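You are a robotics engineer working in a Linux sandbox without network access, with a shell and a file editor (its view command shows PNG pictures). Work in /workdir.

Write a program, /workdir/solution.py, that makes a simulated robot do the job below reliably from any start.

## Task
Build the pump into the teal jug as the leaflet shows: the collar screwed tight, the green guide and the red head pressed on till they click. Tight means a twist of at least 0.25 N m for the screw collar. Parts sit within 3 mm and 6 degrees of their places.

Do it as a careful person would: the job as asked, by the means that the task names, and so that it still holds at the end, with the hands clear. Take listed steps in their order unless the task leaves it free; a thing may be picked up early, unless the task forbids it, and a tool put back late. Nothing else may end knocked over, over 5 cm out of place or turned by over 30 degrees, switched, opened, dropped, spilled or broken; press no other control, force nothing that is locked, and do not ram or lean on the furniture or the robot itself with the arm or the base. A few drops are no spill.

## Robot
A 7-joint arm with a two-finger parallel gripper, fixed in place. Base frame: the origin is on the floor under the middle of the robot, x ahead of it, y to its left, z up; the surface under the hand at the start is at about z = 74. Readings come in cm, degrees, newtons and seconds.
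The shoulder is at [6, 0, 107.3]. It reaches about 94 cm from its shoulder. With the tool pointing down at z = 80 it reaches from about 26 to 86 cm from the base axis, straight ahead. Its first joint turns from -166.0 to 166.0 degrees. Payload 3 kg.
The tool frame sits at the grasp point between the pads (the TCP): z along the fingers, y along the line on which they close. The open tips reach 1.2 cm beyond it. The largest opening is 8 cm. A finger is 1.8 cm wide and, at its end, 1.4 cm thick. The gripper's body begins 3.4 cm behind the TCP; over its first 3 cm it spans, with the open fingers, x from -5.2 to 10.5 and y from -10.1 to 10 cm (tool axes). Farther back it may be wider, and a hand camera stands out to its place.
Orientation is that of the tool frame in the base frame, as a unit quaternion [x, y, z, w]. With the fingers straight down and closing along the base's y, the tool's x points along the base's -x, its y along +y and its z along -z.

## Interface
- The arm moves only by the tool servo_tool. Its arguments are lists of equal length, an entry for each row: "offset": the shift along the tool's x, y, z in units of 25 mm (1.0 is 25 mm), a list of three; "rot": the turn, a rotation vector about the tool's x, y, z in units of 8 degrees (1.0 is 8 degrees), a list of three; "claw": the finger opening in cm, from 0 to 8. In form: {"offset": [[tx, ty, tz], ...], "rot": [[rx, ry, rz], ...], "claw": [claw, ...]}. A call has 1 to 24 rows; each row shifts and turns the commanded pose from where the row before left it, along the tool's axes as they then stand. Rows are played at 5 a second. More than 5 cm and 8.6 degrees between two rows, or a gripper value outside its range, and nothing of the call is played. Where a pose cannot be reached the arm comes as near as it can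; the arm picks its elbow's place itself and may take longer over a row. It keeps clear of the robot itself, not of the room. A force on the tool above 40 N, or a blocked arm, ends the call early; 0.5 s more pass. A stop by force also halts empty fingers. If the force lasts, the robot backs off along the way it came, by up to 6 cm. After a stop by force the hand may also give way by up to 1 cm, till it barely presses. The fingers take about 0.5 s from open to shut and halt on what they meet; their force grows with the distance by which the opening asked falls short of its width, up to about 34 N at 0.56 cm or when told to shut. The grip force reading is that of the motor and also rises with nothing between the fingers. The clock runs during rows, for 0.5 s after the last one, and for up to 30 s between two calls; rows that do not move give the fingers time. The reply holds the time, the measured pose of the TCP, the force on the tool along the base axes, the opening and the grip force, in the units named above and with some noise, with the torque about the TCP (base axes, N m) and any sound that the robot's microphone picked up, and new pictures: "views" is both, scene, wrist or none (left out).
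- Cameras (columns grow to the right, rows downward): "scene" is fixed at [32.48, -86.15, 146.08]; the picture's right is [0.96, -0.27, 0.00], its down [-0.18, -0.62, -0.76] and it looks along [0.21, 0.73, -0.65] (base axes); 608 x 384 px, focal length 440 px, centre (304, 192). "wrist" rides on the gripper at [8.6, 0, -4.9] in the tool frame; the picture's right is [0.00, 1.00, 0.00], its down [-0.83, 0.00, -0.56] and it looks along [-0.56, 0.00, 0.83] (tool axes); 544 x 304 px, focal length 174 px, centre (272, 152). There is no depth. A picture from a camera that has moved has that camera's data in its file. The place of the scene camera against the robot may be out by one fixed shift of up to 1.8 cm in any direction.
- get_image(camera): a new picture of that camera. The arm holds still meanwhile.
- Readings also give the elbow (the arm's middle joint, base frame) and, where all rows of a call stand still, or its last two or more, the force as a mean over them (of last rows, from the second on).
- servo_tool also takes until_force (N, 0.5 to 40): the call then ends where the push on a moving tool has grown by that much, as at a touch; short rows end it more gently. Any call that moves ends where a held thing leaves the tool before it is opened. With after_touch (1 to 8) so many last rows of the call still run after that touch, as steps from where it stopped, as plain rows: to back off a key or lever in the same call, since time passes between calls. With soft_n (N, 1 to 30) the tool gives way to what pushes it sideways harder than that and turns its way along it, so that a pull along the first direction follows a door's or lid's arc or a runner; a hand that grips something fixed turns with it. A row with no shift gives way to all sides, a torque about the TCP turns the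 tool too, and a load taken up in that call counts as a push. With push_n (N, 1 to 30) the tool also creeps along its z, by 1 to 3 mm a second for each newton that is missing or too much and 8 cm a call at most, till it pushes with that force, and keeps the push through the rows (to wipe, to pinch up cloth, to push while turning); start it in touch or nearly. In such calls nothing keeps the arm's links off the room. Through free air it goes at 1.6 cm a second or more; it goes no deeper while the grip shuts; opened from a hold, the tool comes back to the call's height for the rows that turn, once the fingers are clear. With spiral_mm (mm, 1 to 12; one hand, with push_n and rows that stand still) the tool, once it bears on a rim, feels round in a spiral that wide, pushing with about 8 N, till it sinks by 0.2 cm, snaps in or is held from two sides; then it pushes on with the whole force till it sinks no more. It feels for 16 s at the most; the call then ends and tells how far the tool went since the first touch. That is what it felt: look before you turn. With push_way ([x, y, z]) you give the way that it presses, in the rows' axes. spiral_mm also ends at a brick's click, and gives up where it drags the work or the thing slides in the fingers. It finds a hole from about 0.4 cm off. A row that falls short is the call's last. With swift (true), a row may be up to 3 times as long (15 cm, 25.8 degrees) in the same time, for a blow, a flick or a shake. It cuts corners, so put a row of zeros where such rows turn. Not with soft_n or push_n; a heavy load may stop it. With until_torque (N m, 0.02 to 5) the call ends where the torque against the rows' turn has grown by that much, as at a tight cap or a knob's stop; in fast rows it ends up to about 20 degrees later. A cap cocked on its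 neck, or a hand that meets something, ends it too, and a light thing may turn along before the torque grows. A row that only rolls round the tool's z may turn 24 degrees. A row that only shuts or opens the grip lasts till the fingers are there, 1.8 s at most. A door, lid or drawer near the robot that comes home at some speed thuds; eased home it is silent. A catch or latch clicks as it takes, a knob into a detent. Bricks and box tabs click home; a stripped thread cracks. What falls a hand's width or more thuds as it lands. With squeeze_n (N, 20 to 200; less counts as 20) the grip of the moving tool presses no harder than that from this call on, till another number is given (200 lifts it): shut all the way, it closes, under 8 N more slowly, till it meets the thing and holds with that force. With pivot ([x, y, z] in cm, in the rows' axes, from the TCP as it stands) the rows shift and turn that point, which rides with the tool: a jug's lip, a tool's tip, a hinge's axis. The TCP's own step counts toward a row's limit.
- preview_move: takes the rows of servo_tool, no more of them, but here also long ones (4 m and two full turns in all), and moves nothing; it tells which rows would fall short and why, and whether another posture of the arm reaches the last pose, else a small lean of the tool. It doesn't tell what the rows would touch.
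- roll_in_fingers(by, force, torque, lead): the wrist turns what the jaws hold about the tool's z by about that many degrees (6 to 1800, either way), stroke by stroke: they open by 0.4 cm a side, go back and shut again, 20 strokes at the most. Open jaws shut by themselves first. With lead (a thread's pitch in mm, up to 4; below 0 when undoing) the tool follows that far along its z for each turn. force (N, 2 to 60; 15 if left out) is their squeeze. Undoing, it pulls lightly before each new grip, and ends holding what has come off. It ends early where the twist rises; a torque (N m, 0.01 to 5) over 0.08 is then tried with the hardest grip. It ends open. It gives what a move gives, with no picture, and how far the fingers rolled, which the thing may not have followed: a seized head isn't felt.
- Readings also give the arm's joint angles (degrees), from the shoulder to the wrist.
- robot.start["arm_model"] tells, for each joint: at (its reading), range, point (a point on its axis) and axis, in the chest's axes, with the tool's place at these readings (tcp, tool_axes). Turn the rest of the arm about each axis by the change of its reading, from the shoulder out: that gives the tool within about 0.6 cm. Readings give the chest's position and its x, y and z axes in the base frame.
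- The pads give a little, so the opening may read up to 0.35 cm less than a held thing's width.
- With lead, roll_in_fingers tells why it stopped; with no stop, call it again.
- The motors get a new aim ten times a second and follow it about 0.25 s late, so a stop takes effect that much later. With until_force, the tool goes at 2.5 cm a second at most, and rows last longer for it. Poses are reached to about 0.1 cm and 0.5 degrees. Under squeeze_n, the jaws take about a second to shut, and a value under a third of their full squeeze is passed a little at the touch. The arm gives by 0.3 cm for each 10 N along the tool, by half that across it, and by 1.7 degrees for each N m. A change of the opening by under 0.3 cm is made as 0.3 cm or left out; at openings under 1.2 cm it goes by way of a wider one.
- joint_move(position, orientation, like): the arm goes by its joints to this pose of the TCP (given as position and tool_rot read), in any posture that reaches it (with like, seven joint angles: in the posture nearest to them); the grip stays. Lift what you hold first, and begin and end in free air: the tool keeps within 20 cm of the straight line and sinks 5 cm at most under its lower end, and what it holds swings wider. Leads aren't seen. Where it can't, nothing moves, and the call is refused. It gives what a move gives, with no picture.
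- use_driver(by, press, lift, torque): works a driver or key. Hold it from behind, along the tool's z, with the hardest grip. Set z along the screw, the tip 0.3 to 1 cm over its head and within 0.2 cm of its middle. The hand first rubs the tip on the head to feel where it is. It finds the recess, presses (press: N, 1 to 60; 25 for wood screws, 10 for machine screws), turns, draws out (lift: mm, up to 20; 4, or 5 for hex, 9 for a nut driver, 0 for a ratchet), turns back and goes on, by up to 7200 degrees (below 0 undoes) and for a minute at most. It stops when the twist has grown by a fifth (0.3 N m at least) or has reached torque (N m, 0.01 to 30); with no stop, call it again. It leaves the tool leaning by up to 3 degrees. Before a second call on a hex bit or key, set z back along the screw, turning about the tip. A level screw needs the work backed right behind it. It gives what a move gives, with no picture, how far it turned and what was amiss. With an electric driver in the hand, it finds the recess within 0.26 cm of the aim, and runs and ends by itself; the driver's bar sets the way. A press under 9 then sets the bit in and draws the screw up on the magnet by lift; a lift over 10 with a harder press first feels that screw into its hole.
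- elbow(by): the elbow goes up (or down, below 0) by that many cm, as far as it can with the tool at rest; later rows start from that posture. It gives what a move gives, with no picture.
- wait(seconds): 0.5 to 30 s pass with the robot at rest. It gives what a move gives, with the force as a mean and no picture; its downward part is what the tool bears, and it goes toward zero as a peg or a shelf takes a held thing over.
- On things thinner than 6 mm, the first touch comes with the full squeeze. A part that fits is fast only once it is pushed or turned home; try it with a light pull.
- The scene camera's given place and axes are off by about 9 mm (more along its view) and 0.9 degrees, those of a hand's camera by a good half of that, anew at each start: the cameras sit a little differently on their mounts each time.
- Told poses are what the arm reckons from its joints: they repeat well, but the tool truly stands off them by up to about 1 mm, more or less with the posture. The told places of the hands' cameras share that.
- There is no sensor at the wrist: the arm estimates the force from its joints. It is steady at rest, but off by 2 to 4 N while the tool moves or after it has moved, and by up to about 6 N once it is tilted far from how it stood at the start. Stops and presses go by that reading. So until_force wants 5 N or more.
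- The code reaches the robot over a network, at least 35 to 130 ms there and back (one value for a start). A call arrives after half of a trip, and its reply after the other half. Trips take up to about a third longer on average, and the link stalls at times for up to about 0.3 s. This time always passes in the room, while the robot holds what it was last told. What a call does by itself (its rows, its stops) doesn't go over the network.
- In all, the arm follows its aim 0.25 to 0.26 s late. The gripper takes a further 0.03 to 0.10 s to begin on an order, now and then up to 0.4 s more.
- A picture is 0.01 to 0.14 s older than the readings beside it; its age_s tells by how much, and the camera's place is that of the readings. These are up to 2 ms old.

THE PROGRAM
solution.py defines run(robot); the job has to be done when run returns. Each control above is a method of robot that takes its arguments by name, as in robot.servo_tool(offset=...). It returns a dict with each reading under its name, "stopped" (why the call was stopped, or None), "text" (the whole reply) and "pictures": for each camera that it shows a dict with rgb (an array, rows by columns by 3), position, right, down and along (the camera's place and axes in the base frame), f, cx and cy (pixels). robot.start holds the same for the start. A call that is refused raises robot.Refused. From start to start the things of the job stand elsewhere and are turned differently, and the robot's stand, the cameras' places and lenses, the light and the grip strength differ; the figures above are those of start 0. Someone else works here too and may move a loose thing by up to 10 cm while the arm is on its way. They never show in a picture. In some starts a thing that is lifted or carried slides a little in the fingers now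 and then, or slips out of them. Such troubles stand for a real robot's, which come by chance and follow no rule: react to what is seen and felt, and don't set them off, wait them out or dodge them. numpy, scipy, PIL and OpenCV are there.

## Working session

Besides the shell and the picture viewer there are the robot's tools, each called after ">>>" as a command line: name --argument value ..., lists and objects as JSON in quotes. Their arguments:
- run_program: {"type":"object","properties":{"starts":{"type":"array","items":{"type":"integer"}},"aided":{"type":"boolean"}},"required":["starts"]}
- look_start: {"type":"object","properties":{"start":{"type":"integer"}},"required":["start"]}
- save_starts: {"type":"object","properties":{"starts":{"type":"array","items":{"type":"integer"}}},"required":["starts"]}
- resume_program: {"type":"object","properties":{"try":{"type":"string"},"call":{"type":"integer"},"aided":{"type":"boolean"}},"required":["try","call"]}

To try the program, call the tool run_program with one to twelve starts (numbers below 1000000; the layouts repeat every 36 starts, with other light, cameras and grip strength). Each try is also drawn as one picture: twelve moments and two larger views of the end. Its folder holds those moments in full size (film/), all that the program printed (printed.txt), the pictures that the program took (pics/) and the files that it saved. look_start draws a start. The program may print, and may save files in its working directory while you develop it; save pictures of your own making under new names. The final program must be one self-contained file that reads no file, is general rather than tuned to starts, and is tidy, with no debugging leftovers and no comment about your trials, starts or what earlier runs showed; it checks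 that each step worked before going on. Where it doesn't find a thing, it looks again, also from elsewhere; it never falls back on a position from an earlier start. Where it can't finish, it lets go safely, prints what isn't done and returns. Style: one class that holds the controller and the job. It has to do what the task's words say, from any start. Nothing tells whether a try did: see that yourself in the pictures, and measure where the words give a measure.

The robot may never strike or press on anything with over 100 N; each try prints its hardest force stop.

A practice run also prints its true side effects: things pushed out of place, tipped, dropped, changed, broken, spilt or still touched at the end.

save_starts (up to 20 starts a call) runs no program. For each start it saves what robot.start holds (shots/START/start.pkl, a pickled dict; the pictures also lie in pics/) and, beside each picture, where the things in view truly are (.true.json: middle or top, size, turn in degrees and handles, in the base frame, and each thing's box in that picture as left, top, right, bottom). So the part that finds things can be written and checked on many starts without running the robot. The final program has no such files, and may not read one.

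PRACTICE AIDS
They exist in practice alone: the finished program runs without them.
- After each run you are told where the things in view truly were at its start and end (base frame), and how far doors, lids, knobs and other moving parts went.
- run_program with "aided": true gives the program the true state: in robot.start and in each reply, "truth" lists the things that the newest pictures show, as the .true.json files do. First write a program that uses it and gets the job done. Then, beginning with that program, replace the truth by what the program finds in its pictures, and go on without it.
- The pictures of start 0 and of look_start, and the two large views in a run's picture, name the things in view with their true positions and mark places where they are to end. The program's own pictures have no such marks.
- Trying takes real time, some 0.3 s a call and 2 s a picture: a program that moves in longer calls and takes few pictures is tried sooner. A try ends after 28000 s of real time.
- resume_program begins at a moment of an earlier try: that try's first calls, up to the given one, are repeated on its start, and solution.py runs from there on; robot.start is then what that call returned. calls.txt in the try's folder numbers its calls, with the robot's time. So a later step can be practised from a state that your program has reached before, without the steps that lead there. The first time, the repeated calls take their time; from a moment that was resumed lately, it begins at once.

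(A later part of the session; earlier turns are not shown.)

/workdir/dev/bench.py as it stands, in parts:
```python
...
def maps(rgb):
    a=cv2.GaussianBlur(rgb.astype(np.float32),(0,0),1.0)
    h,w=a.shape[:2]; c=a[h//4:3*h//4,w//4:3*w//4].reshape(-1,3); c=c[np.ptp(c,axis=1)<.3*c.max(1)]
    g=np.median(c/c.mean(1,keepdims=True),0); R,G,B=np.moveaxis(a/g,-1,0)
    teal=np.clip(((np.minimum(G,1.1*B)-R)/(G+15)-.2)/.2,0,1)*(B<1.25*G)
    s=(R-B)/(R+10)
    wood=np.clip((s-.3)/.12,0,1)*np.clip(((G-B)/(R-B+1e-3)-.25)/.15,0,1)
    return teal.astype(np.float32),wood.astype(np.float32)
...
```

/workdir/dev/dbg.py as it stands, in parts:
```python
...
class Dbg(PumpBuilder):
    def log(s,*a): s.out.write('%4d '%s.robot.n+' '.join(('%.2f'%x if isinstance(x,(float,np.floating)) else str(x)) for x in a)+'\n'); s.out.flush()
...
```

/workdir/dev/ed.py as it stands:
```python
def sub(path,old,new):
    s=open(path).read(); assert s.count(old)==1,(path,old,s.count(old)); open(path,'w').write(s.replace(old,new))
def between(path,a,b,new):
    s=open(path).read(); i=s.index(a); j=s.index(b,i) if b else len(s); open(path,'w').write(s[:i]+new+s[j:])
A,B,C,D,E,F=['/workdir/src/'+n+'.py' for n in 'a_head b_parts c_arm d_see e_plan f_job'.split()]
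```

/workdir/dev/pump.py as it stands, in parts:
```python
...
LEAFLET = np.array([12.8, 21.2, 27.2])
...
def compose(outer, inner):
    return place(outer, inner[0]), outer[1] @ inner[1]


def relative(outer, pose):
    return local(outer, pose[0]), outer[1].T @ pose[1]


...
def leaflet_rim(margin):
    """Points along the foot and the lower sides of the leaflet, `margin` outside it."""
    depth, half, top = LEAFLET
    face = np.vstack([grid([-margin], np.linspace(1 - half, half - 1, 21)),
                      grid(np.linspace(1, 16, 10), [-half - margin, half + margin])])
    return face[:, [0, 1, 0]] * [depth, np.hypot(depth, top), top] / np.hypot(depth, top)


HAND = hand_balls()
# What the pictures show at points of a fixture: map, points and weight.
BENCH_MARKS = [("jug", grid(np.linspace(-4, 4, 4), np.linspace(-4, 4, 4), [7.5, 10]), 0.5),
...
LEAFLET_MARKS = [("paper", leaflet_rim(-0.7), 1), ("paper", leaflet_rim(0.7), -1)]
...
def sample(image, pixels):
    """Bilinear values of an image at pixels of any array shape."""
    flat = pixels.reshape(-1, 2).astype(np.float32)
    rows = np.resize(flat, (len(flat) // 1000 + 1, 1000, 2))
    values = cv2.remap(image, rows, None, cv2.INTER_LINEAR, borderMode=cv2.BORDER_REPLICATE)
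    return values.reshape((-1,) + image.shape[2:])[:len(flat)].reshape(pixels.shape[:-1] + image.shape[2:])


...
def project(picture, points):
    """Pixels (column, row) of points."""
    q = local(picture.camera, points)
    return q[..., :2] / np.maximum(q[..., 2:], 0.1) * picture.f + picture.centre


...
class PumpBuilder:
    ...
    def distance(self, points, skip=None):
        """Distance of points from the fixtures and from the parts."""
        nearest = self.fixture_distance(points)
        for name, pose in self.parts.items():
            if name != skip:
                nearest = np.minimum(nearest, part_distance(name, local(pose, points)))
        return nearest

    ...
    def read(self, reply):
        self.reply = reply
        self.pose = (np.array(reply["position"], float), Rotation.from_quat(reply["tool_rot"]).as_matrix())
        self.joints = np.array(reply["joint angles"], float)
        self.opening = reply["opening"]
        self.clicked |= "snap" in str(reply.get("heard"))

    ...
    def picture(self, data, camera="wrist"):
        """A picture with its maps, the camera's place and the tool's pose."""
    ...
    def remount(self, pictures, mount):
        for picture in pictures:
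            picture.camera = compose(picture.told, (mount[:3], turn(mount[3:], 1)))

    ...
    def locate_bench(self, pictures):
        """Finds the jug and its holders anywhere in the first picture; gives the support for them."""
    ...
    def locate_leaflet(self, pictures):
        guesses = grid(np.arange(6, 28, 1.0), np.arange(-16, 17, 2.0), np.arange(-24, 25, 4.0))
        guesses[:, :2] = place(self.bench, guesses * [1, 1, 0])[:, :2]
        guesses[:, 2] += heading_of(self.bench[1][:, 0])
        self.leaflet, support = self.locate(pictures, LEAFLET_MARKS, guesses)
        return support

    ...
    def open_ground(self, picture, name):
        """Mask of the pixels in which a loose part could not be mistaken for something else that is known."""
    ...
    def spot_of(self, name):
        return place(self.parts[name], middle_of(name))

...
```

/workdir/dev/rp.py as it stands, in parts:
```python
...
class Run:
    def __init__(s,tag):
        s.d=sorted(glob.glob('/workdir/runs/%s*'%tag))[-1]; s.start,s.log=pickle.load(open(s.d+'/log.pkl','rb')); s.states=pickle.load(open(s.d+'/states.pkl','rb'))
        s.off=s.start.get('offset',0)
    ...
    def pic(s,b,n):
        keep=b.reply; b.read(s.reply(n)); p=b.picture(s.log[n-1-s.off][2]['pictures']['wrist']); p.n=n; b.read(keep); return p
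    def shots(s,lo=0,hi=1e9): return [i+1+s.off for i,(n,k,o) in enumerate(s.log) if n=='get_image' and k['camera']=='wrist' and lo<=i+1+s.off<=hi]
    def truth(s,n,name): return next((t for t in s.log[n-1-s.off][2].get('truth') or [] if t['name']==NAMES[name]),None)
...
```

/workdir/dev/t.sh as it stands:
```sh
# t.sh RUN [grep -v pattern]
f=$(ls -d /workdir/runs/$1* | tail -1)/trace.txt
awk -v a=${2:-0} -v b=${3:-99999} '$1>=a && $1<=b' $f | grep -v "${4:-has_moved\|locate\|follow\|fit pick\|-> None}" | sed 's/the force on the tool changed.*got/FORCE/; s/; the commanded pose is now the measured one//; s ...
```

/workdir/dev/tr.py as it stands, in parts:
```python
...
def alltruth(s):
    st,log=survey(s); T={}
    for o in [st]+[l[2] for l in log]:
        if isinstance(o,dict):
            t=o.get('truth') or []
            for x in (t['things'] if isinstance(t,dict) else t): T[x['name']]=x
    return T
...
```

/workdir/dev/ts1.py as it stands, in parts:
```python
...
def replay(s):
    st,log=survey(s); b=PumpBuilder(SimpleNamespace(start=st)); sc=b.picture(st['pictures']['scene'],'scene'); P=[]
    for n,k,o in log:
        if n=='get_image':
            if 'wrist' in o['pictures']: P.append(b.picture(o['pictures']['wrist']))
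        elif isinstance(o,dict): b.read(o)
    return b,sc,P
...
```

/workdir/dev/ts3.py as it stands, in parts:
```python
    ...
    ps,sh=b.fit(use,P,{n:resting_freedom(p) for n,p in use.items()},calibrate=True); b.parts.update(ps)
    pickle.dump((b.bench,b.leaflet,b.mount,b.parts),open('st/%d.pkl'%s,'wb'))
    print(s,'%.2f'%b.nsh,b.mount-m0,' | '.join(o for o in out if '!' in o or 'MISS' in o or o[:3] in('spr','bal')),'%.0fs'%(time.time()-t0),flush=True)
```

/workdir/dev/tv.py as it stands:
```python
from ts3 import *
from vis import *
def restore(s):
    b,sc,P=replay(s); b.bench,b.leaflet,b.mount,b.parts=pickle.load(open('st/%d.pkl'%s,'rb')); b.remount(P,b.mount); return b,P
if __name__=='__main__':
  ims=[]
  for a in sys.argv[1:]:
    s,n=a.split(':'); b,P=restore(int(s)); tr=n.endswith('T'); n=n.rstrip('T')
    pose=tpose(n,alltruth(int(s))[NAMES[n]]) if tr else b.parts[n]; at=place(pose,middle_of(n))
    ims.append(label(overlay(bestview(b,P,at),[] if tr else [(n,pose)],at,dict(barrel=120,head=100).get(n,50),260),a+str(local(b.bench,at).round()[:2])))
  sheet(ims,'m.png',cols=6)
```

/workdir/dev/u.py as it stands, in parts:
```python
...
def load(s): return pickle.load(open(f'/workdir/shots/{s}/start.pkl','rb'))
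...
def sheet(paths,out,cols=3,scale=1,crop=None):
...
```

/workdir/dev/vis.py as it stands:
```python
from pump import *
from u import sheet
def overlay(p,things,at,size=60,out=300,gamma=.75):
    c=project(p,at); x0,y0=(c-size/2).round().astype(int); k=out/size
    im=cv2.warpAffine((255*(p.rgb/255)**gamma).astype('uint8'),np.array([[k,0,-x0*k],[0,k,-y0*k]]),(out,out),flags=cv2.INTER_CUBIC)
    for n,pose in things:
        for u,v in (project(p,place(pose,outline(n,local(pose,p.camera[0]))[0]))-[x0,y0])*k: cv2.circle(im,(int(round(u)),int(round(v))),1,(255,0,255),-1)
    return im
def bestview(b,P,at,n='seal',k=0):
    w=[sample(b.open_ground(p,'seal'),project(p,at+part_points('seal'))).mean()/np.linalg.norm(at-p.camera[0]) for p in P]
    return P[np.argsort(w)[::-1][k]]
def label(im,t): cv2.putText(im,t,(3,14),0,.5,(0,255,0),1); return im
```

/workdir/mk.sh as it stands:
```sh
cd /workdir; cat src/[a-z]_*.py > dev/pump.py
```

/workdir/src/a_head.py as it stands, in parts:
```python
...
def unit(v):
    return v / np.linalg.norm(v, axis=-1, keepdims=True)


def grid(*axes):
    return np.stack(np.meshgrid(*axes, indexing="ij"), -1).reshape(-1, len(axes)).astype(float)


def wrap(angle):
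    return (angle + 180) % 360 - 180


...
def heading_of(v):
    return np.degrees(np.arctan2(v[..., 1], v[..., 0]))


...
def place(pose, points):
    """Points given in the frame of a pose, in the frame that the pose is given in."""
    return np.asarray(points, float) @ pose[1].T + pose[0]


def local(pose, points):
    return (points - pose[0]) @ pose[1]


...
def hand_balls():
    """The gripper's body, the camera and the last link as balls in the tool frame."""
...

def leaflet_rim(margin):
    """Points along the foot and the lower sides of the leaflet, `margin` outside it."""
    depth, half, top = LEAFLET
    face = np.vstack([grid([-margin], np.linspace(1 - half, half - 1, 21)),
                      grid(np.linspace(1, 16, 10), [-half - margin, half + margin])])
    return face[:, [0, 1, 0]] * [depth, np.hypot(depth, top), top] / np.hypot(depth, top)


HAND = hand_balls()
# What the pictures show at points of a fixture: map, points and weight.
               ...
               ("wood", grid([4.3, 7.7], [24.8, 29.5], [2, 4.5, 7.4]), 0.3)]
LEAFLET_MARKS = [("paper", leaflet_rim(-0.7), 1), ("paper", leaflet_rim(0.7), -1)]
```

```bash
cd /workdir; grep -n "40 N\|above\|blocked" runs/033_*/trace.txt | cut -c1-260 | head; echo; for s in 4 6 8 18; do echo == $s; sh dev/t.sh 033_start$s/ 2>/dev/null | head -0; grep -v "has_moved\|locate\|follow\|fit pick" runs/033_start$s/trace.txt | tail -14 | sed 's/np.float64//g; s/  */ /g' | cut -c1-230; done
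```

```text
runs/033_start10/trace.txt:42:  68    | stopped in row 4: the force on the tool passed its limit at 40 N (the readings are from after the stop); the commanded pose is now the measured one z 14.95 F [-2.   0.6  5. ]
runs/033_start10/trace.txt:240: 510    | heard: snap | stopped in row 4: the force on the tool passed its limit at 40 N (the readings are from after the stop); the commanded pose is now the measured one z 22.19 F [0.4 2.9 3.6]
runs/033_start13/trace.txt:42:  68    | stopped in row 4: the force on the tool passed its limit at 40 N (the readings are from after the stop); the commanded pose is now the measured one z 14.94 F [-0.7 -0.9  0.6]
runs/033_start4/trace.txt:41:  69    | stopped in row 2: the force on the tool passed its limit at 40 N (the readings are from after the stop); the commanded pose is now the measured one z 14.95 F [ 0.1 -1.4  2.5]
runs/033_start8/trace.txt:52:  90    | stopped in row 2: the force on the tool passed its limit at 40 N (the readings are from after the stop); the commanded pose is now the measured one z 14.95 F [-0.7  0.6  1.6]

== 4
 456 insert guide -> None (0.5s)
 461 | stopped in row 15: the force on the tool changed by as much as was asked; the commanded pose now lies on the row's line, as far along as the tool got z 17.74 F [ 1.2 -3.3 2.5]
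 462 | heard: snap z 17.61 F [-11.2 -4.5 30.1]
 463 push 30 -> [ 0.05 -0.04 17.62] (0.0s)
 464 press_home guide -> None (0.1s)
 472 fit inspect guide 2 share 0.74 d [0.04 0. 0.01] [-1.49 -0.11 -0. ] err [0.04 0.03 0.01] tilt 1.5/0
 472 inspect guide -> 0.01 (1.6s)
 472 install guide -> None (4.6s)
 481 find ring 2 True 1.34=0.83+0.85 (array([13.48, -0.28, 0.6 ]), 'err [ 0.04 0.09 -0.01] tilt 0.0/0')
 481 direct_grasp ring -> None (1.0s)
 481 pick ring -> (False, 1.45) (2.0s)
 489 find ring 2 True 1.33=0.82+0.85 (array([13.49, -0.29, 0.6 ]), 'err [ 0.05 0.09 -0.01] tilt 0.0/0')
 489 any_grasp ring -> (None, (array([ 0.11, 0. , 2.59, 7.96, 0.75, -0.4 , 0.89, -0.55, 0.51]), (-0.08802757263183625))) (4.2s)
 489 pick ring -> (False, 1.45) (5.2s)
== 6
 183 pick ball -> (False, 1.34) (6.1s)
 189 find piston 2 True 1.40=0.89+0.87 (array([11.88, 6.67, 3.5 ]), 'err [-0.02 0.04 -0.01] tilt 0.0/0')
 189 any_grasp piston -> ('op 2.7 st 5.2 h -135 tilt 17 j [ 30. 59. 2. 74. 4. 31. -198.]', (array([ 0.62, 0. , -17.15, -0.04, 5.2 , 0. , 0.22, -0. , 1.73]), (0.5834994529044664))) (6.6s)
 198 fit measure_grip piston 1 share 0.63 d [ 0.04 -0.02 0. ] [-0.04 -0.02 -0.02] err [-0. -0.04 -0.02] tilt 0.2/0
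 199 pick piston -> (True, 1.04) (8.7s)
 206 let_go -> [-19.79 3.04 0.11] (0.0s)
 206 set_down -> None (0.3s)
 206 shift piston -> True (9.0s)
 216 find ball 2 True 0.75=0.49+0.43 (array([16.54, 6.92, 0.65]), 'err [ 22.74 -17.42 0.04] tilt 0.0/0')
 216 direct_grasp ball -> None (0.8s)
 216 pick ball -> (False, 2.82) (1.7s)
 226 find ball 2 True 0.74=0.48+0.42 (array([16.48, 7.3 , 0.65]), 'err [ 22.68 -17.04 0.04] tilt 0.0/0')
 226 any_grasp ball -> (None, (array([ 0.43, 0. , -37.04, 4.54, 0.65, -0.52, 0.85, -0.05, 1.69]), (-0.3733912467956546))) (3.9s)
 226 pick ball -> (False, 2.82) (4.8s)
== 8
 359 install collar -> None (5.1s)
 367 find guide 2 True 1.43=0.85+0.92 (array([ -6.5 , -38.56, 0.85]), 'err [ 0.03 -0.01 0.05] tilt 0.0/0')
 367 direct_grasp guide -> op 4.5 st 1.3 h 50 tilt 0 j [ 18. 60. -0. 71. -0. 49. -32.] (0.4s)
 374 fit measure_grip guide 1 share 0.85 d [0.06 0.01 0. ] [-0. -0.01 -0. ] err [ 0.08 0.04 -0.05] tilt 0.1/0
 375 pick guide -> (True, 3.12) (2.4s)
 377 | heard: thud | stopped: the held thing left the tool; the commanded pose is now the measured one z 26.01 F [-4.4 6.1 -0.1]
 386 find guide 2 False 0.00=0.00+0.00 
 410 find guide 8 True 1.32=0.84+0.90 (array([ 2.16, -52.42, 0.84]), '')
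 416 find guide 2 True 1.26=0.89+0.81 (array([ 2.14, -52.38, 0.84]), '')
 416 direct_grasp guide -> None (0.9s)
 416 pick guide -> (False, 0.0) (6.2s)
 422 find guide 2 True 1.29=0.89+0.84 (array([ 2.15, -52.39, 0.83]), '')
 422 any_grasp guide -> (None, (array([ 0.55, 0. , -51.01, 0.05, 1.3 , -0.55, 0.9 , 0. , 1.82]), (-0.15652728278272207))) (3.9s)
 422 pick guide -> (False, 0.0) (5.2s)
== 18
 537 pick guide -> (False, 0.0) (5.9s)
 543 find head 2 True 1.46=0.88+0.94 (array([ 9.35, -31.74, 1.2 ]), 'err [0.01 0.03 0.09] tilt 0.0/0 yaw 0.1')
 543 any_grasp head -> ('op 4.4 st 2.1 h 75 tilt 7 j [ 27. 73. 2. 48. 4. 54. -50.]', (array([ 0.21, 0. , 7.25, 0.02, 2.1 , -0. , 0.06, 0. , 0.83]), (0.608727502822876))) (7.0s)
 550 fit measure_grip head 1 share 0.57 d [ 0.05 -0.01 -0.01] [-0. 0.05 2.07] err [-0.03 0.06 0.07] tilt 0.2/0 yaw 1.9
 551 pick head -> (True, 3.47) (12.4s)
 558 let_go -> [ 15.92 -35.14 0.19] (0.0s)
 558 set_down -> None (0.1s)
 558 shift head -> True (12.5s)
 564 find guide 2 True 1.26=0.87+0.83 (array([ 0.64, -28.6 , 0.83]), 'err [0.01 0.08 0.11] tilt 179.5/180')
 564 direct_grasp guide -> None (0.9s)
 564 pick guide -> (False, 4.36) (2.5s)
 570 find guide 2 True 1.28=0.86+0.85 (array([ 0.63, -28.6 , 0.82]), 'err [0.01 0.06 0.11] tilt 179.7/180')
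 570 any_grasp guide -> (None, (array([ 0.86, 0. , 32.73, -0.01, 1.3 , 0.55, 0.9 , 0.31, 0.78]), (-0.14767316760154245))) (4.5s)
 570 pick guide -> (False, 4.36) (6.1s)
```

```bash
cd /workdir; grep -h "bore_shades" runs/033_start{0,2,4,13,15,22}/trace.txt | sed 's/  */ /g' | cut -c1-120; grep "stroke [0-9]\|measure_jug" runs/033_*/trace.txt | sed 's/np.float64//g; s/runs.033_//; s/.trace.txt//' | grep -v ", 0.0)" | cut -c1-110; grep "inspect head" runs/033_*/trace.txt | grep fit | sed 's/runs.033_//; s/.trace.txt//; s/  */ /g' | cut -c1-170; grep -h "inspect piston ->" runs/033_*/trace.txt | awk '{printf "%s ",$5}'
```

```text
 193 bore_shades -> [-2.76 -2.65 -2.3 -2.11 -2.04 -2.01 -2.03 -2.17 -1.9 -0.85 -0.45 -0.48] (0.3s)
 225 bore_shades -> [-0.6 -0.67 -0.68 -0.65 -0.62 -0.84 -1.6 -2.58 -2.01 -1.02 -0.57 -0.54] (0.3s)
 253 bore_shades -> [-1.17 -1.22 -1.11 -1.09 -1.02 -1.22 -1.81 -1.54 -0.87 -0.44 -0.34 -0.42] (0.3s)
 149 bore_shades -> [-2.25 -2.06 -1.84 -1.64 -1.53 -1.46 -1.46 -1.37 -0.84 -0.3 -0.04 -0.01] (0.3s)
 180 bore_shades -> [-0.43 -0.4 -0.4 -0.41 -0.46 -0.66 -1.14 -1.62 -1.13 -0.55 -0.29 -0.23] (0.3s)
 210 bore_shades -> [-0.98 -0.97 -0.91 -0.88 -0.94 -0.96 -0.73 -0.42 -0.22 -0.21 -0.31 -0.38] (0.4s)
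 135 bore_shades -> [-2.49 -2.29 -2.08 -1.91 -1.81 -1.75 -1.74 -1.51 -0.95 -0.49 -0.27 -0.23] (0.4s)
 214 bore_shades -> [-0.65 -0.61 -0.57 -0.54 -0.59 -0.78 -1.21 -1.6 -1.17 -0.67 -0.44 -0.39] (0.3s)
 252 bore_shades -> [-0.92 -0.88 -0.83 -0.81 -0.86 -0.99 -0.96 -0.67 -0.43 -0.39 -0.46 -0.5 ] (0.3s)
 147 bore_shades -> [-2.16 -1.99 -1.77 -1.61 -1.54 -1.51 -1.52 -1.47 -0.88 -0.29 -0.03 -0.01] (0.3s)
 175 bore_shades -> [-0.3 -0.31 -0.31 -0.31 -0.35 -0.53 -1. -1.48 -1.06 -0.47 -0.2 -0.15] (0.4s)
 203 bore_shades -> [-0.96 -0.81 -0.68 -0.62 -0.68 -0.92 -1.19 -0.9 -0.48 -0.3 -0.29 -0.25] (0.3s)
 168 bore_shades -> [-2.41 -2.23 -1.92 -1.73 -1.65 -1.62 -1.63 -1.7 -1.24 -0.55 -0.23 -0.24] (0.4s)
 200 bore_shades -> [-0.36 -0.38 -0.4 -0.39 -0.38 -0.53 -1.2 -2.19 -1.43 -0.55 -0.26 -0.28] (0.3s)
 230 bore_shades -> [-1.13 -0.9 -0.79 -0.73 -0.8 -1.01 -1.41 -1.15 -0.75 -0.53 -0.46 -0.47] (0.3s)
 149 bore_shades -> [0.49 0.51 0.44 0.33 0.24 0.2 0.19 0.17 0.19 0.23 0.26 0.2 ] (0.4s)
 177 bore_shades -> [0.44 0.47 0.43 0.31 0.25 0.17 0.11 0.08 0.13 0.17 0.17 0.14] (0.3s)
 209 bore_shades -> [-1.43 -1.17 -1.08 -1.19 -1.24 -1.08 -0.88 -0.56 -0.43 -0.36 -0.2 -0.09] (0.4s)
start0: 370 stroke 220.00 -> ((12.448871633216978), (0.03)) (0.0s)
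start0: 391 stroke 220.00 -> (12.35, (-0.010000000000000009)) (0.1s)
start0: 410 stroke 220.00 -> (12.35, (0.14399999999999996)) (0.0s)
start0: 428 stroke 220.00 -> (12.35, (0.49799999999999994)) (0.0s)
start0: 433 measure_jug -> err [ 0.01  0.04 -0.01] tilt 0.0/0 yaw -0.1 (0.3s)
start1: 320 stroke 95.00 -> ((12.638108479546357), (-0.03800000000000002)) (0.0s)
start1: 339 stroke 95.00 -> ((12.548129590236638), (-0.07400000000000001)) (0.0s)
start1: 358 stroke 95.00 -> ((12.488177508664076), (0.018000000000000002)) (0.0s)
start1: 377 stroke 95.00 -> ((12.359592417154854), (-0.058000000000000024)) (0.0s)
start1: 396 stroke 95.00 -> (12.35, (0.038)) (0.0s)
start1: 415 stroke 95.00 -> (12.35, (0.064)) (0.0s)
start1: 433 stroke 95.00 -> (12.35, (-0.06999999999999995)) (0.0s)
start1: 451 stroke 95.00 -> (12.35, (0.606)) (0.0s)
start1: 456 measure_jug -> err [-0.03  0.06  0.01] tilt 0.0/0 yaw -0.2 (0.3s)
start10: 304 stroke 220.00 -> ((12.531004363363902), (0.014000000000000012)) (0.1s)
start10: 325 stroke 220.00 -> (12.35, (-0.020000000000000018)) (0.1s)
start10: 344 stroke 220.00 -> (12.35, (0.08000000000000002)) (0.0s)
start10: 362 stroke 220.00 -> (12.35, (0.41000000000000003)) (0.0s)
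start10: 367 measure_jug -> err [ 0.04 -0.09  0.03] tilt 0.0/0 yaw -0.2 (0.3s)
start13: 320 stroke 220.00 -> ((12.56598822273413), (-0.011999999999999997)) (0.1s)
start13: 341 stroke 220.00 -> (12.35, (-0.01200000000000001)) (0.1s)
start13: 361 stroke 220.00 -> (12.35, (0.4099999999999999)) (0.0s)
start13: 366 measure_jug -> err [0.02 0.03 0.06] tilt 0.0/0 yaw -0.0 (0.3s)
start15: 364 stroke 220.00 -> ((13.108159836115274), (0.06)) (0.0s)
start15: 414 stroke 220.00 -> ((12.372723648658717), (0.328)) (0.1s)
start15: 432 stroke 220.00 -> ((12.396677707974458), (0.166)) (0.0s)
start15: 450 stroke 220.00 -> (12.35, (0.6100000000000001)) (0.0s)
start15: 455 measure_jug -> err [-0.05  0.03 -0.03] tilt 0.0/0 yaw -0.9 (0.3s)
start18: 357 stroke 100.00 -> ((12.647328289254329), (-0.020000000000000018)) (0.0s)
start18: 376 stroke 100.00 -> ((12.559485853369463), (0.03400000000000003)) (0.0s)
start18: 395 stroke 100.00 -> ((12.570688929290153), (0.014000000000000012)) (0.0s)
start18: 414 stroke 100.00 -> ((12.499788164458419), (-0.06)) (0.0s)
start18: 433 stroke 100.00 -> ((12.437654565691002), (-0.03199999999999997)) (0.0s)
start18: 452 stroke 100.00 -> (12.35, (0.33599999999999997)) (0.0s)
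start18: 470 stroke 100.00 -> ((12.397810797579861), (0.318)) (0.0s)
start18: 488 stroke 100.00 -> (12.35, (0.558)) (0.0s)
start18: 493 measure_jug -> err [0.05 0.04 0.09] tilt 0.0/0 yaw -0.3 (0.3s)
start2: 329 stroke 220.00 -> ((12.62709758047745), (0.0)) (0.0s)
start2: 350 stroke 220.00 -> ((12.4386290125811), (-0.001999999999999988)) (0.1s)
start2: 370 stroke 220.00 -> (12.35, (0.35800000000000004)) (0.0s)
start2: 375 measure_jug -> err [-0.    0.01  0.05] tilt 0.0/0 yaw 0.0 (0.3s)
start22: 355 stroke 145.00 -> ((12.507334236933811), (0.428)) (0.0s)
start22: 360 measure_jug -> err [ 0.01 -0.09  0.04] tilt 0.0/0 yaw -0.2 (0.3s)
start31: 385 stroke 100.00 -> ((12.541290189815879), (0.24800000000000003)) (0.0s)
start31: 403 stroke 100.00 -> ((12.439524711614066), (0.432)) (0.0s)
start31: 408 measure_jug -> err [0.04 0.   0.01] tilt 0.0/0 yaw -0.2 (0.3s)
start4: 372 stroke 220.00 -> ((12.575277832260564), (0.07)) (0.1s)
start4: 393 stroke 220.00 -> ((12.361924331726353), (-0.026000000000000006)) (0.1s)
start4: 413 stroke 220.00 -> (12.35, (0.5820000000000002)) (0.1s)
start4: 418 measure_jug -> err [ 0.05  0.07 -0.01] tilt 0.0/0 yaw -0.0 (0.3s)
start8: 348 stroke 140.00 -> ((12.634872302794786), (0.37800000000000006)) (0.0s)
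start8: 353 measure_jug -> err [ 0.04 -0.04  0.  ] tilt 0.0/0 yaw 0.3 (0.3s)
start0: 583 fit inspect head 2 share 0.85 d [-0.03 -0.04 0.05] [-0.41 0.13 2.4 ] err [ 0.03 -0.02 -0.03] tilt 0.4/0 yaw -0.7
start1: 584 fit inspect head 2 share 0.79 d [-0.03 -0.1 -0.04] [0.2 0.46 0.17] err [-0.08 0.02 -0.12] tilt 0.5/0 yaw -0.1
start10: 519 fit inspect head 2 share 0.91 d [-0.04 -0.03 0.03] [-0.28 -1.13 -0.22] err [ 0.03 -0.09 -0.02] tilt 1.2/1 yaw -0.4
start13: 492 fit inspect head 2 share 0.82 d [ 0.04 -0.08 -0.01] [-0.08 0.31 0.36] err [ 0. 0.04 -0.04] tilt 0.3/0 yaw 0.3
start15: 581 fit inspect head 2 share 0.85 d [ 0.03 -0.12 -0. ] [-0.19 0.5 -2.76] err [-0.1 0.02 -0.12] tilt 0.5/0 yaw 0.4
start2: 499 fit inspect head 2 share 0.80 d [ 0.01 -0.06 0.01] [-0.84 0.17 -0.27] err [-0.05 0.06 -0.01] tilt 0.9/0 yaw -0.2
start22: 514 fit inspect head 2 share 0.89 d [0.04 0.01 0.01] [-0.22 0.53 0.07] err [ 0.05 -0.09 -0.04] tilt 0.6/0 yaw -0.1
start31: 532 fit inspect head 2 share 0.87 d [-0.05 0.05 -0. ] [-0.49 0.46 0.42] err [-0.06 0.02 -0.06] tilt 0.7/0 yaw 0.2
0.44 0.43 -0.02 0.88 0.86 -0.05 0.45 0.45 0.02 0.65 0.62 -0.08 0.90 0.88 -0.04 1.05 1.02 0.00 0.79 0.82 -0.04 0.84 0.86 -0.02 0.62 0.60 -0.02 1.04 1.05 -0.05 0.79 0.80 0.01 
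```

```bash
cd /workdir; grep "find ball\|pick ball" runs/033_*/trace.txt | sed 's/runs.033_//; s/.trace.txt//; s/  */ /g; s/array//' | cut -c1-130 | awk -F: '{ if ($1!=p || c<4) print; if ($1!=p) c=0; c++; p=$1 }' | grep -v "pick ball -> (True"; echo; for r in runs/033_*; do grep -A12 "left the tool" $r/trace.txt | grep "left the tool\|find" | sed 's/; the commanded.*one//; s/  */ /g; s/array//; s/stopped.*tool/DROP/' | awk '/DROP/{print; c=0; next} {if(c<2 && /True/) {print; c+=2}}' | cut -c1-130; done
```

```text
start0: 37 find ball 9 True 1.01=0.76+0.55 (([ 1.36, 32.3 , 0.65]), '')
start0: 199 find ball 2 True 0.86=0.64+0.46 (([ 1.31, 32.26, 0.65]), 'err [-0.06 0. 0.04] tilt 0.0/0')
start0: 205 fit pick ball 3 share 0.43 d [ 0. -0.02 -0. ] [-0. 0. 0.] err [-0.06 -0.01 0.03] tilt 0.0/0
start1: 37 find ball 9 True 0.97=0.74+0.52 (([ 9.17, -3.1 , 0.65]), 'err [ 0.02 -0.21 0.06] tilt 0.0/0')
start1: 127 find ball 2 True 0.94=0.68+0.51 (([ 9.19, -3.01, 0.65]), 'err [-0.03 -0.12 0.07] tilt 0.0/0')
start1: 127 pick ball -> (False, 1.36) (2.0s)
start1: 133 find ball 2 True 0.75=0.76+0.29 (([ 9.17, -3.08, 0.65]), 'err [ 0.01 -0.19 0.06] tilt 0.0/0')
start10: 37 find ball 9 True 1.11=0.71+0.67 (([-15.37, -6.98, 0.65]), '')
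start10: 130 find ball 2 True 1.21=0.77+0.75 (([-15.44, -6.98, 0.65]), 'err [ 0.02 -0.11 0.07] tilt 0.0/0')
start10: 134 fit pick ball 3 share 0.72 d [ 0.01 0.01 -0. ] [-0. -0. 0.] err [ 0.02 -0.1 0.07] tilt 0.0/0
start13: 37 find ball 9 True 1.06=0.69+0.63 (([ 4.34, -13.91, 0.65]), 'err [-0.03 0.11 0.09] tilt 0.0/0')
start13: 153 find ball 2 True 1.03=0.65+0.63 (([ 4.28, -14.06, 0.65]), 'err [ 0.02 -0.04 0.11] tilt 0.0/0')
start13: 157 fit pick ball 3 share 0.54 d [ 0.01 -0.02 -0. ] [-0. -0. -0.] err [ 0.03 -0.05 0.11] tilt 0.0/0
start15: 37 find ball 9 True 0.99=0.67+0.57 (([ 0.44, -11.82, 0.65]), 'err [-0.09 0.07 0.03] tilt 0.0/0')
start15: 175 find ball 2 True 0.96=0.74+0.51 (([ 0.54, -11.96, 0.65]), 'err [0.07 0.04 0.02] tilt 0.0/0')
start15: 180 fit pick ball 3 share 0.38 d [-0.07 -0.12 -0. ] [-0. -0. -0.] err [ 0. -0.08 0.02] tilt 0.0/0
start18: 37 find ball 9 True 1.03=0.67+0.61 (([-8.25, 12.87, 0.65]), '')
start18: 175 find ball 2 True 0.91=0.77+0.45 (([-8.48, 12.84, 0.65]), 'err [-0.16 -0.12 0.14] tilt 0.0/0')
start18: 179 fit pick ball 3 share 0.40 d [ 0.04 -0.02 -0. ] [-0. 0. 0.] err [-0.13 -0.14 0.14] tilt 0.0/0
start2: 37 find ball 9 True 1.00=0.64+0.61 (([-16.78, 4.42, 0.65]), 'err [ 0.14 -0.07 0.07] tilt 0.0/0')
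start2: 156 find ball 2 True 0.80=0.67+0.39 (([-16.83, 4.5 , 0.65]), 'err [ 0.05 -0.06 0.1 ] tilt 0.0/0')
start2: 160 fit pick ball 3 share 0.33 d [-0.09 -0.14 -0. ] [-0. -0. -0.] err [-0.04 -0.21 0.1 ] tilt 0.0/0
start22: 37 find ball 9 True 1.10=0.77+0.64 (([-16.18, 22.59, 0.65]), 'err [ 0.19 -0. 0.09] tilt 0.0/0')
start22: 155 find ball 2 True 1.08=0.76+0.61 (([-16.26, 22.62, 0.65]), 'err [ 0.11 -0.04 0.09] tilt 0.0/0')
start22: 159 fit pick ball 3 share 0.63 d [-0. -0.01 -0. ] [0. 0. 0.] err [ 0.11 -0.05 0.09] tilt 0.0/0
start31: 37 find ball 9 True 1.01=0.69+0.59 (([14.81, 13.56, 0.65]), 'err [-0.11 0.27 0.05] tilt 0.0/0')
start31: 88 find ball 2 True 1.01=0.78+0.54 (([14.79, 13.12, 0.65]), 'err [ 0.18 -0.06 0.06] tilt 0.0/0')
start31: 153 find ball 2 True 0.95=0.75+0.50 (([14.71, 13.33, 0.65]), 'err [-0.03 0.03 0.06] tilt 0.0/0')
start31: 158 fit pick ball 3 share 0.50 d [ 0.06 -0.04 -0. ] [-0. 0. -0.] err [ 0.03 -0.01 0.06] tilt 0.0/0
start4: 37 find ball 9 True 1.04=0.67+0.63 (([-6.1 , 21.86, 0.65]), '')
start4: 141 find ball 2 True 0.77=0.73+0.32 (([-6.16, 21.76, 0.65]), 'err [-0.01 -0.07 0.04] tilt 0.0/0')
start4: 151 find ball 2 True 0.74=0.67+0.32 (([-6.19, 21.68, 0.65]), 'err [-0.04 -0.14 0.04] tilt 0.0/0')
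start4: 161 find ball 2 True 0.75=0.61+0.36 (([-6.35, 21.84, 0.65]), 'err [-0.2 0.02 0.04] tilt 0.0/0')
start6: 37 find ball 9 True 0.89=0.36+0.63 (([22.3 , 7.55, 0.65]), 'err [ 28.51 -16.8 0.03] tilt 0.0/0')
start6: 45 find ball 2 True 0.73=0.43+0.44 (([16.2 , 5.95, 0.65]), 'err [ 22.4 -18.39 0.04] tilt 0.0/0')
start6: 53 find ball 2 True 0.73=0.52+0.39 (([16.14, 6.28, 0.65]), 'err [ 22.33 -18.06 0.04] tilt 0.0/0')
start6: 53 pick ball -> (False, 8.01) (6.3s)
start8: 37 find ball 9 True 1.13=0.76+0.67 (([-14.67, 20.3 , 0.65]), 'err [ 0.1 -0.05 0.05] tilt 0.0/0')
start8: 148 find ball 2 True 1.20=0.76+0.75 (([-14.7 , 20.34, 0.65]), 'err [ 0.05 -0.04 0.05] tilt 0.0/0')
start8: 152 fit pick ball 3 share 0.66 d [-0.01 -0.02 -0. ] [-0. -0. -0.] err [ 0.04 -0.05 0.05] tilt 0.0/0

 54 | DROP z 13.83 F [-0.8 0. 1. ]
 61 find seal 2 True 1.41=0.88+0.89 (([13.86, 30.23, 0.75]), 'err [-0.01 0.06 0.04] tilt 0.0/0')
 116 | heard: thud | DROP z 6.89 F [0.2 0.6 0. ]
 124 find barrel 2 True 1.36=0.72+0.93 (([13.44, 5.91, 1.3 ]), 'err [ 0.05 -0.06 -0.01] tilt 83.9/84')
 502 | heard: thud | DROP z 26.01 F [-0.8 0.4 2.3]
 509 find ring 2 True 1.43=0.81+0.94 (([ 4.04, -9.97, 0.6 ]), 'err [ 0.04 0.07 -0.02] tilt 0.0/0')
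 93 | heard: thud, thud | DROP z 25.40 F [ 0.6 -3.7 1. ]
 125 find barrel 8 True 1.30=0.63+0.90 (([-16.96, -16.48, 1.33]), 'err [-0.14 0.08 -0. ] tilt 83.5/84')
 244 | DROP z 9.78 F [-0.2 -0.8 -0.8]
 252 find piston 2 True 1.35=0.88+0.82 (([ 9.45, 10.19, 3.5 ]), 'err [-0.04 0.02 -0.03] tilt 0.0/0')
 263 | DROP z 10.62 F [0.5 0. 1.9]
 270 find piston 2 True 1.36=0.88+0.84 (([ 9.41, 10.16, 3.5 ]), 'err [-0.05 -0.03 -0.03] tilt 0.0/0')
 122 | heard: thud | DROP z 20.40 F [ 0.3 -0.4 -2.1]
 129 find barrel 2 True 1.36=0.71+0.93 (([-18.96, 27.41, 1.26]), 'err [0. 0. 0.04] tilt 83.9/84')
 518 | heard: thud | DROP z 22.27 F [-1.9 -0.5 -1.5]
 525 find guide 2 True 1.25=0.89+0.81 (([ 0.64, -28.58, 0.85]), 'err [0. 0.08 0.13] tilt 179.2/180')
 377 | heard: thud | DROP z 26.01 F [-4.4 6.1 -0.1]
 410 find guide 8 True 1.32=0.84+0.90 (([ 2.16, -52.42, 0.84]), '')
```

```bash
cd /workdir/dev; cat > q8.py <<'E'
from rp import *
ims=[]
for s in (0,1,2,4,6,8,10,13,15,18,22,31):
    R=Run('033_start%d/'%s if 0 else '033_start%d'%s) if s!=1 and s!=2 else None
    if R is None:
        R=Run.__new__(Run); R.d='/workdir/runs/033_start%d'%s; R.start,R.log=pickle.load(open(R.d+'/log.pkl','rb')); R.states=pickle.load(open(R.d+'/states.pkl','rb')); R.off=0
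    b=R.at(40)
    t=next(R.truth(n,'ball') for n in R.shots() if R.truth(n,'ball')); at=np.array(t['centre'])
    ns=[int(l.split()[0]) for l in open(R.d+'/trace.txt') if 'find ball' in l]
    P=[R.pic(b,n) for n in R.shots(0,37)]
    ims.append(label(overlay(bestview(b,P,at),[],at,30,150),'%d far'%s))
    if s==6:
        at=place(b.bench,[22.3,7.55,.65]); ims.append(label(overlay(bestview(b,P,at),[],at,30,150),'false'))
        at=place(b.bench,[16.2,5.95,.65]); ims.append(label(overlay(R.pic(b,45),[],at,40,150),'false')); continue
    for n in R.shots(0,ns[1])[-2:]: ims.append(label(overlay(R.pic(b,n),[],at,40,150),str(n)))
sheet(ims,'m.png',cols=9)
E
sed -i "s#sorted(glob.glob('/workdir/runs/%s\*'%tag))\[-1\]#sorted(glob.glob('/workdir/runs/%s'%tag) or glob.glob('/workdir/runs/%s*'%tag))[-1]#" rp.py; sed -i 's#f=$(ls -d /workdir/runs/$1\* | tail -1)#f=$(ls -d /workdir/runs/$1* | head -1)#' t.sh
OMP_NUM_THREADS=1 python q8.py
```

```text
(no output)
```

View /workdir/dev/m.png

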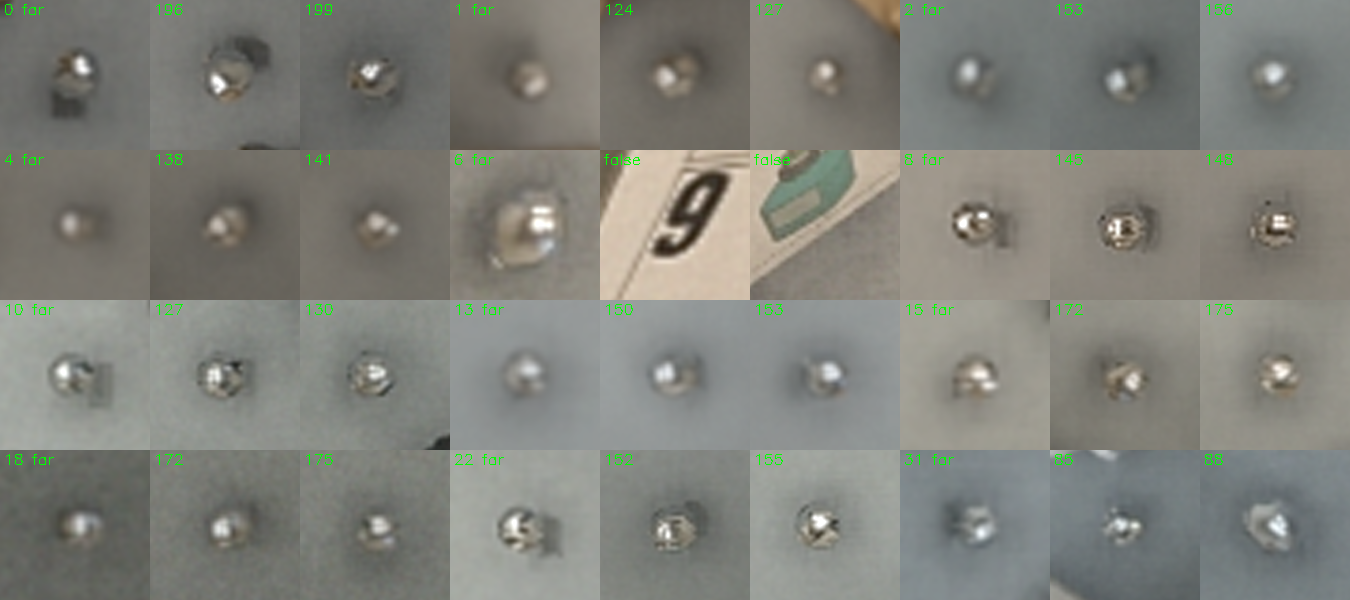

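```bash
cd /workdir/dev; cat > q8.py <<'E'
from rp import *
ims=[]
for s in (0,1,2,4,6,8,10,13,15,18,22,31):
    R=Run('033_start%d'%s); b=R.at(40)
    t=next(t for n in R.shots() for t in R.log[n-1][2]['truth'] if t['name']=='pump leaflet')
    print(s,local(b.leaflet,np.array(t['centre'])),'%.1f'%wrap(heading_of(b.leaflet[1][:,0])-t['yaw']-90),t['size'],[l.split()[3] for l in open(R.d+'/trace.txt') if 'locate_leaflet' in l])
    if s==6:
        for n in R.shots(0,45)[:12]:
            p=R.pic(b,n); im=(255*(p.rgb/255)**.75)*(.6+.4*b.open_ground(p,'ball')[...,None]); ims.append(im.astype('uint8'))
sheet(ims,'m.png',cols=4,scale=.65)
E
OMP_NUM_THREADS=1 python q8.py
```

```text
0 [ 9.5  -0.03 13.3 ] -0.0 [42.0, 19.3, 26.5] ['0.55', '0.25']
1 [ 9.55 -0.09 13.3 ] -0.0 [42.0, 19.3, 26.5] ['0.62', '0.26']
2 [ 9.55 -0.1  13.3 ] 0.3 [42.0, 19.3, 26.5] ['0.57', '0.23']
4 [ 9.49  0.31 13.3 ] -0.3 [42.0, 19.3, 26.5] ['0.63', '0.29']
6 [ 9.76  7.09 13.3 ] -0.3 [42.0, 19.3, 26.5] ['0.64', '0.22']
8 [ 9.57  0.05 13.3 ] -0.3 [42.0, 19.3, 26.5] ['0.53', '0.29']
10 [ 9.51  0.13 13.3 ] 0.2 [42.0, 19.3, 26.5] ['0.48', '0.34']
13 [ 9.6   7.27 13.3 ] -0.3 [42.0, 19.3, 26.5] ['0.67', '0.22']
15 [ 9.68  0.18 13.3 ] -0.5 [42.0, 19.3, 26.5] ['0.59', '0.30']
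18 [ 9.44 -0.41 13.3 ] 0.7 [42.0, 19.3, 26.5] ['0.73', '0.30']
22 [ 9.46  0.09 13.3 ] 0.2 [42.0, 19.3, 26.5] ['0.59', '0.26']
31 [ 9.45  0.05 13.3 ] -0.7 [42.0, 19.3, 26.5] ['0.47', '0.27']
```

View /workdir/dev/m.png

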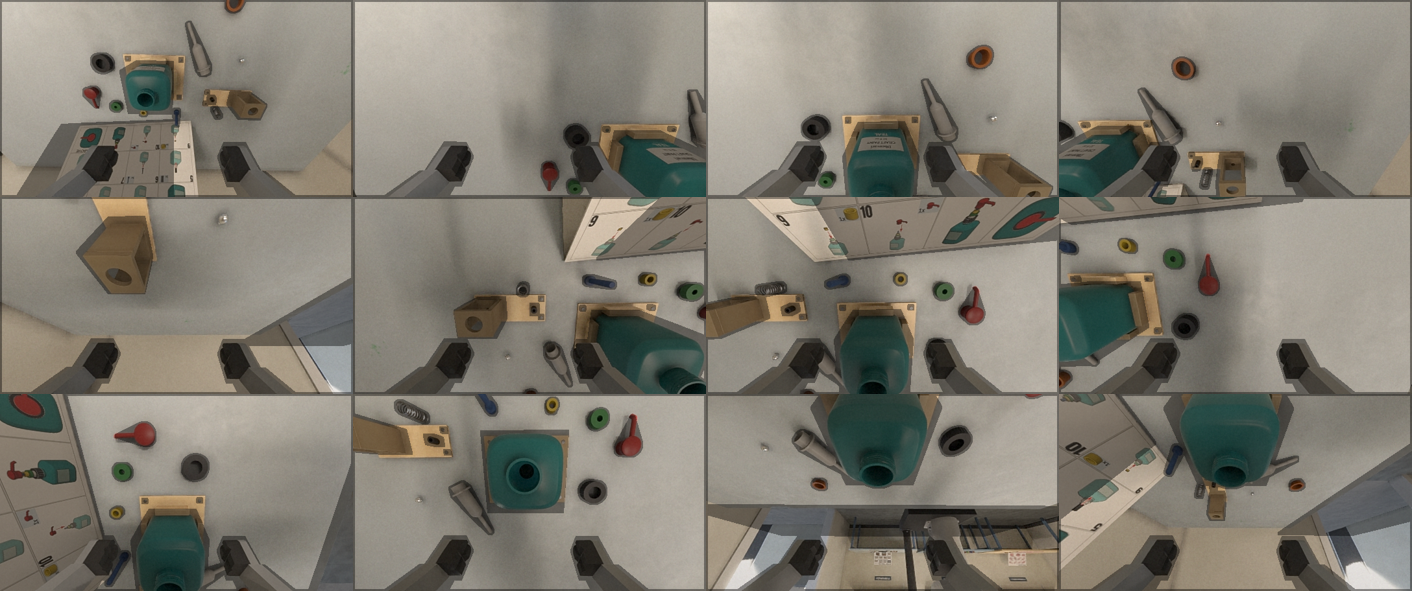

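```bash
cd /workdir/dev; cat ts1.py | head -30; cat > q9.py <<'E'
from rp import *
from ts3 import prep,replay,alltruth
import pump
def sets():
    for s in (0,1,2,4,6,8,10,13,15,18,22,31):
        R=Run('033_start%d'%s); b=R.at(40); P=[R.pic(b,n) for n in R.shots(0,28)]
        t=next(t for n in R.shots() for t in R.log[n-1][2]['truth'] if t['name']=='pump leaflet')
        b.read(R.start); sc=b.picture(R.log[0][2]['pictures']['scene'],'scene'); keep=b.bench; b.locate_bench([sc]); sc.camera=compose(keep,relative(b.bench,sc.camera)); b.bench=keep
        yield 'r%d'%s,b,sc,P,t
    for s in range(35):
        b,sc,P=replay(s); b.locate_bench([sc]); seen=b.bench; b.bench,_,b.mount,b.parts=pickle.load(open('st/%d.pkl'%s,'rb')); b.remount(P,b.mount); sc.camera=compose(b.bench,relative(seen,sc.camera))
        yield s,b,sc,P,alltruth(s)['pump leaflet']
V={'old':LEAFLET_MARKS,'wide':LEAFLET_MARKS+[('paper',leaflet_rim(-3)[21:],.5),('paper',leaflet_rim(3)[21:],-.5)]}
for s,b,sc,P,t in sets():
    out=[]
    for k,m in V.items():
        pump.LEAFLET_MARKS=m
        for Q in ([sc,P[0]],P):
            v=b.locate_leaflet(Q); e=local(b.leaflet,np.array(t['centre']))-[9.5,0,0]
            out.append('%.1f,%.1f%s'%(e[0],e[1],'!!' if np.abs(e[:2]).max()>.9 else ''))
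    print(s,' | '.join(out),flush=True)
E
OMP_NUM_THREADS=1 timeout 570 python q9.py > a.txt; grep '!!' a.txt; wc -l a.txt
```

```text
import sys,time
from pump import *
from tr import *
np.set_printoptions(precision=2,suppress=True,linewidth=200)
def replay(s):
    st,log=survey(s); b=PumpBuilder(SimpleNamespace(start=st)); sc=b.picture(st['pictures']['scene'],'scene'); P=[]
    for n,k,o in log:
        if n=='get_image':
            if 'wrist' in o['pictures']: P.append(b.picture(o['pictures']['wrist']))
        elif isinstance(o,dict): b.read(o)
    return b,sc,P
def err(pose,t): return np.append(pose[0][:2]-t['centre'][:2],wrap(heading_of(pose[1][:,0])-t['yaw']-90))
if __name__=='__main__':
  for s in range(*map(int,sys.argv[1:])):
    t0=time.time(); b,sc,P=replay(s); T=alltruth(s); j=T['teal quart jug']; L=T['pump leaflet']
    a=b.locate_bench([sc]); e0=err(b.bench,j); c=b.locate_bench(P[:1]); e1=err(b.bench,j)
    l=b.locate_leaflet(P[:1]); f=lambda:err((place(b.leaflet,[9,0,0]),b.leaflet[1]),L); e2=f()
    b.bench,d=b.locate(P,BENCH_MARKS,np.array([[*b.bench[0][:2],heading_of(b.bench[1][:,0])]]),True); l2=b.locate_leaflet(P)
    print(s,'%.2f'%a,e0,'%.2f'%c,e1,'%.2f'%d,err(b.bench,j),b.mount[:3],'| %.2f'%l,e2,'%.2f'%l2,f(),'%.1fs'%(time.time()-t0))
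r6 -0.2,0.3 | 0.1,7.1!! | -0.3,0.4 | 0.1,0.2
6 -0.3,0.3 | 0.2,7.1!! | -0.3,0.3 | 0.1,0.1
47 a.txt
```

```bash
cd /workdir/dev; python - <<'EOF'
from ed import *
between(A,'def leaflet_rim(','HAND = hand_balls()','''def leaflet_rim(margin, foot):
    """Points along the lower sides of the leaflet and so many along its foot, `margin` outside it."""
    depth, half, top = LEAFLET
    face = np.vstack([grid([-margin], np.linspace(1 - half, half - 1, foot)),
                      grid(np.linspace(1, 16, 10), [-half - margin, half + margin])])
    return face[:, [0, 1, 0]] * [depth, np.hypot(depth, top), top] / np.hypot(depth, top)


''')
sub(A,'''LEAFLET_MARKS = [("paper", leaflet_rim(-0.7), 1), ("paper", leaflet_rim(0.7), -1)]''','''LEAFLET_MARKS = [("paper", leaflet_rim(-0.7, 21), 1), ("paper", leaflet_rim(0.7, 21), -1),
                 ("paper", leaflet_rim(-3, 0), 0.5), ("paper", leaflet_rim(3, 0), -0.5)]''')
sub(D,'''        guesses[:, 2] += heading_of(self.bench[1][:, 0])
''','''        guesses[:, 2] += heading_of(self.bench[1][:, 0])
        guesses[0] = *self.leaflet[0][:2], heading_of(self.leaflet[1][:, 0])
''')
EOF
sh ../mk.sh; cd /workdir/dev; cat > q8.py <<'E'
from tv import *
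ims=[]
for s in (14,24,25,12):
    b,P=restore(s); at=np.array(alltruth(s)['valve ball']['centre']); print(s,local(b.bench,at),local(b.bench,b.spot_of('ball')) if 'ball' in b.parts else None)
    d=[np.linalg.norm(at-p.camera[0])/(1e-3+sample(p.clear,project(p,at))*(b.distance(at+np.arange(1,14,.5)[:,None]*unit(p.camera[0]-at),'ball').min()>0)) for p in P]
    for i in np.argsort(d)[:3]:
        p=P[i]; ims.append(label(overlay(p,[],at,50,200),'%d %.0f'%(s,d[i])))
        q=SimpleNamespace(**p.__dict__); q.rgb=np.dstack([p.maps['ball']*255,p.maps['ball']*255*b.open_ground(p,'ball'),b.open_ground(p,'ball')*120]); ims.append(overlay(q,[],at,50,200,1))
sheet(ims,'m.png',cols=6)
E
OMP_NUM_THREADS=1 python q8.py
```

```text
14 [ 2.96 -8.26  1.2 ] [10.44 15.72  0.65]
24 [-6.42  4.25  1.2 ] [21.05 21.29  0.65]
25 [-1.53 -7.42  1.2 ] [ -3.4  -26.65   0.65]
12 [18.99 -4.08  0.6 ] [18.92 -4.18  0.65]
```

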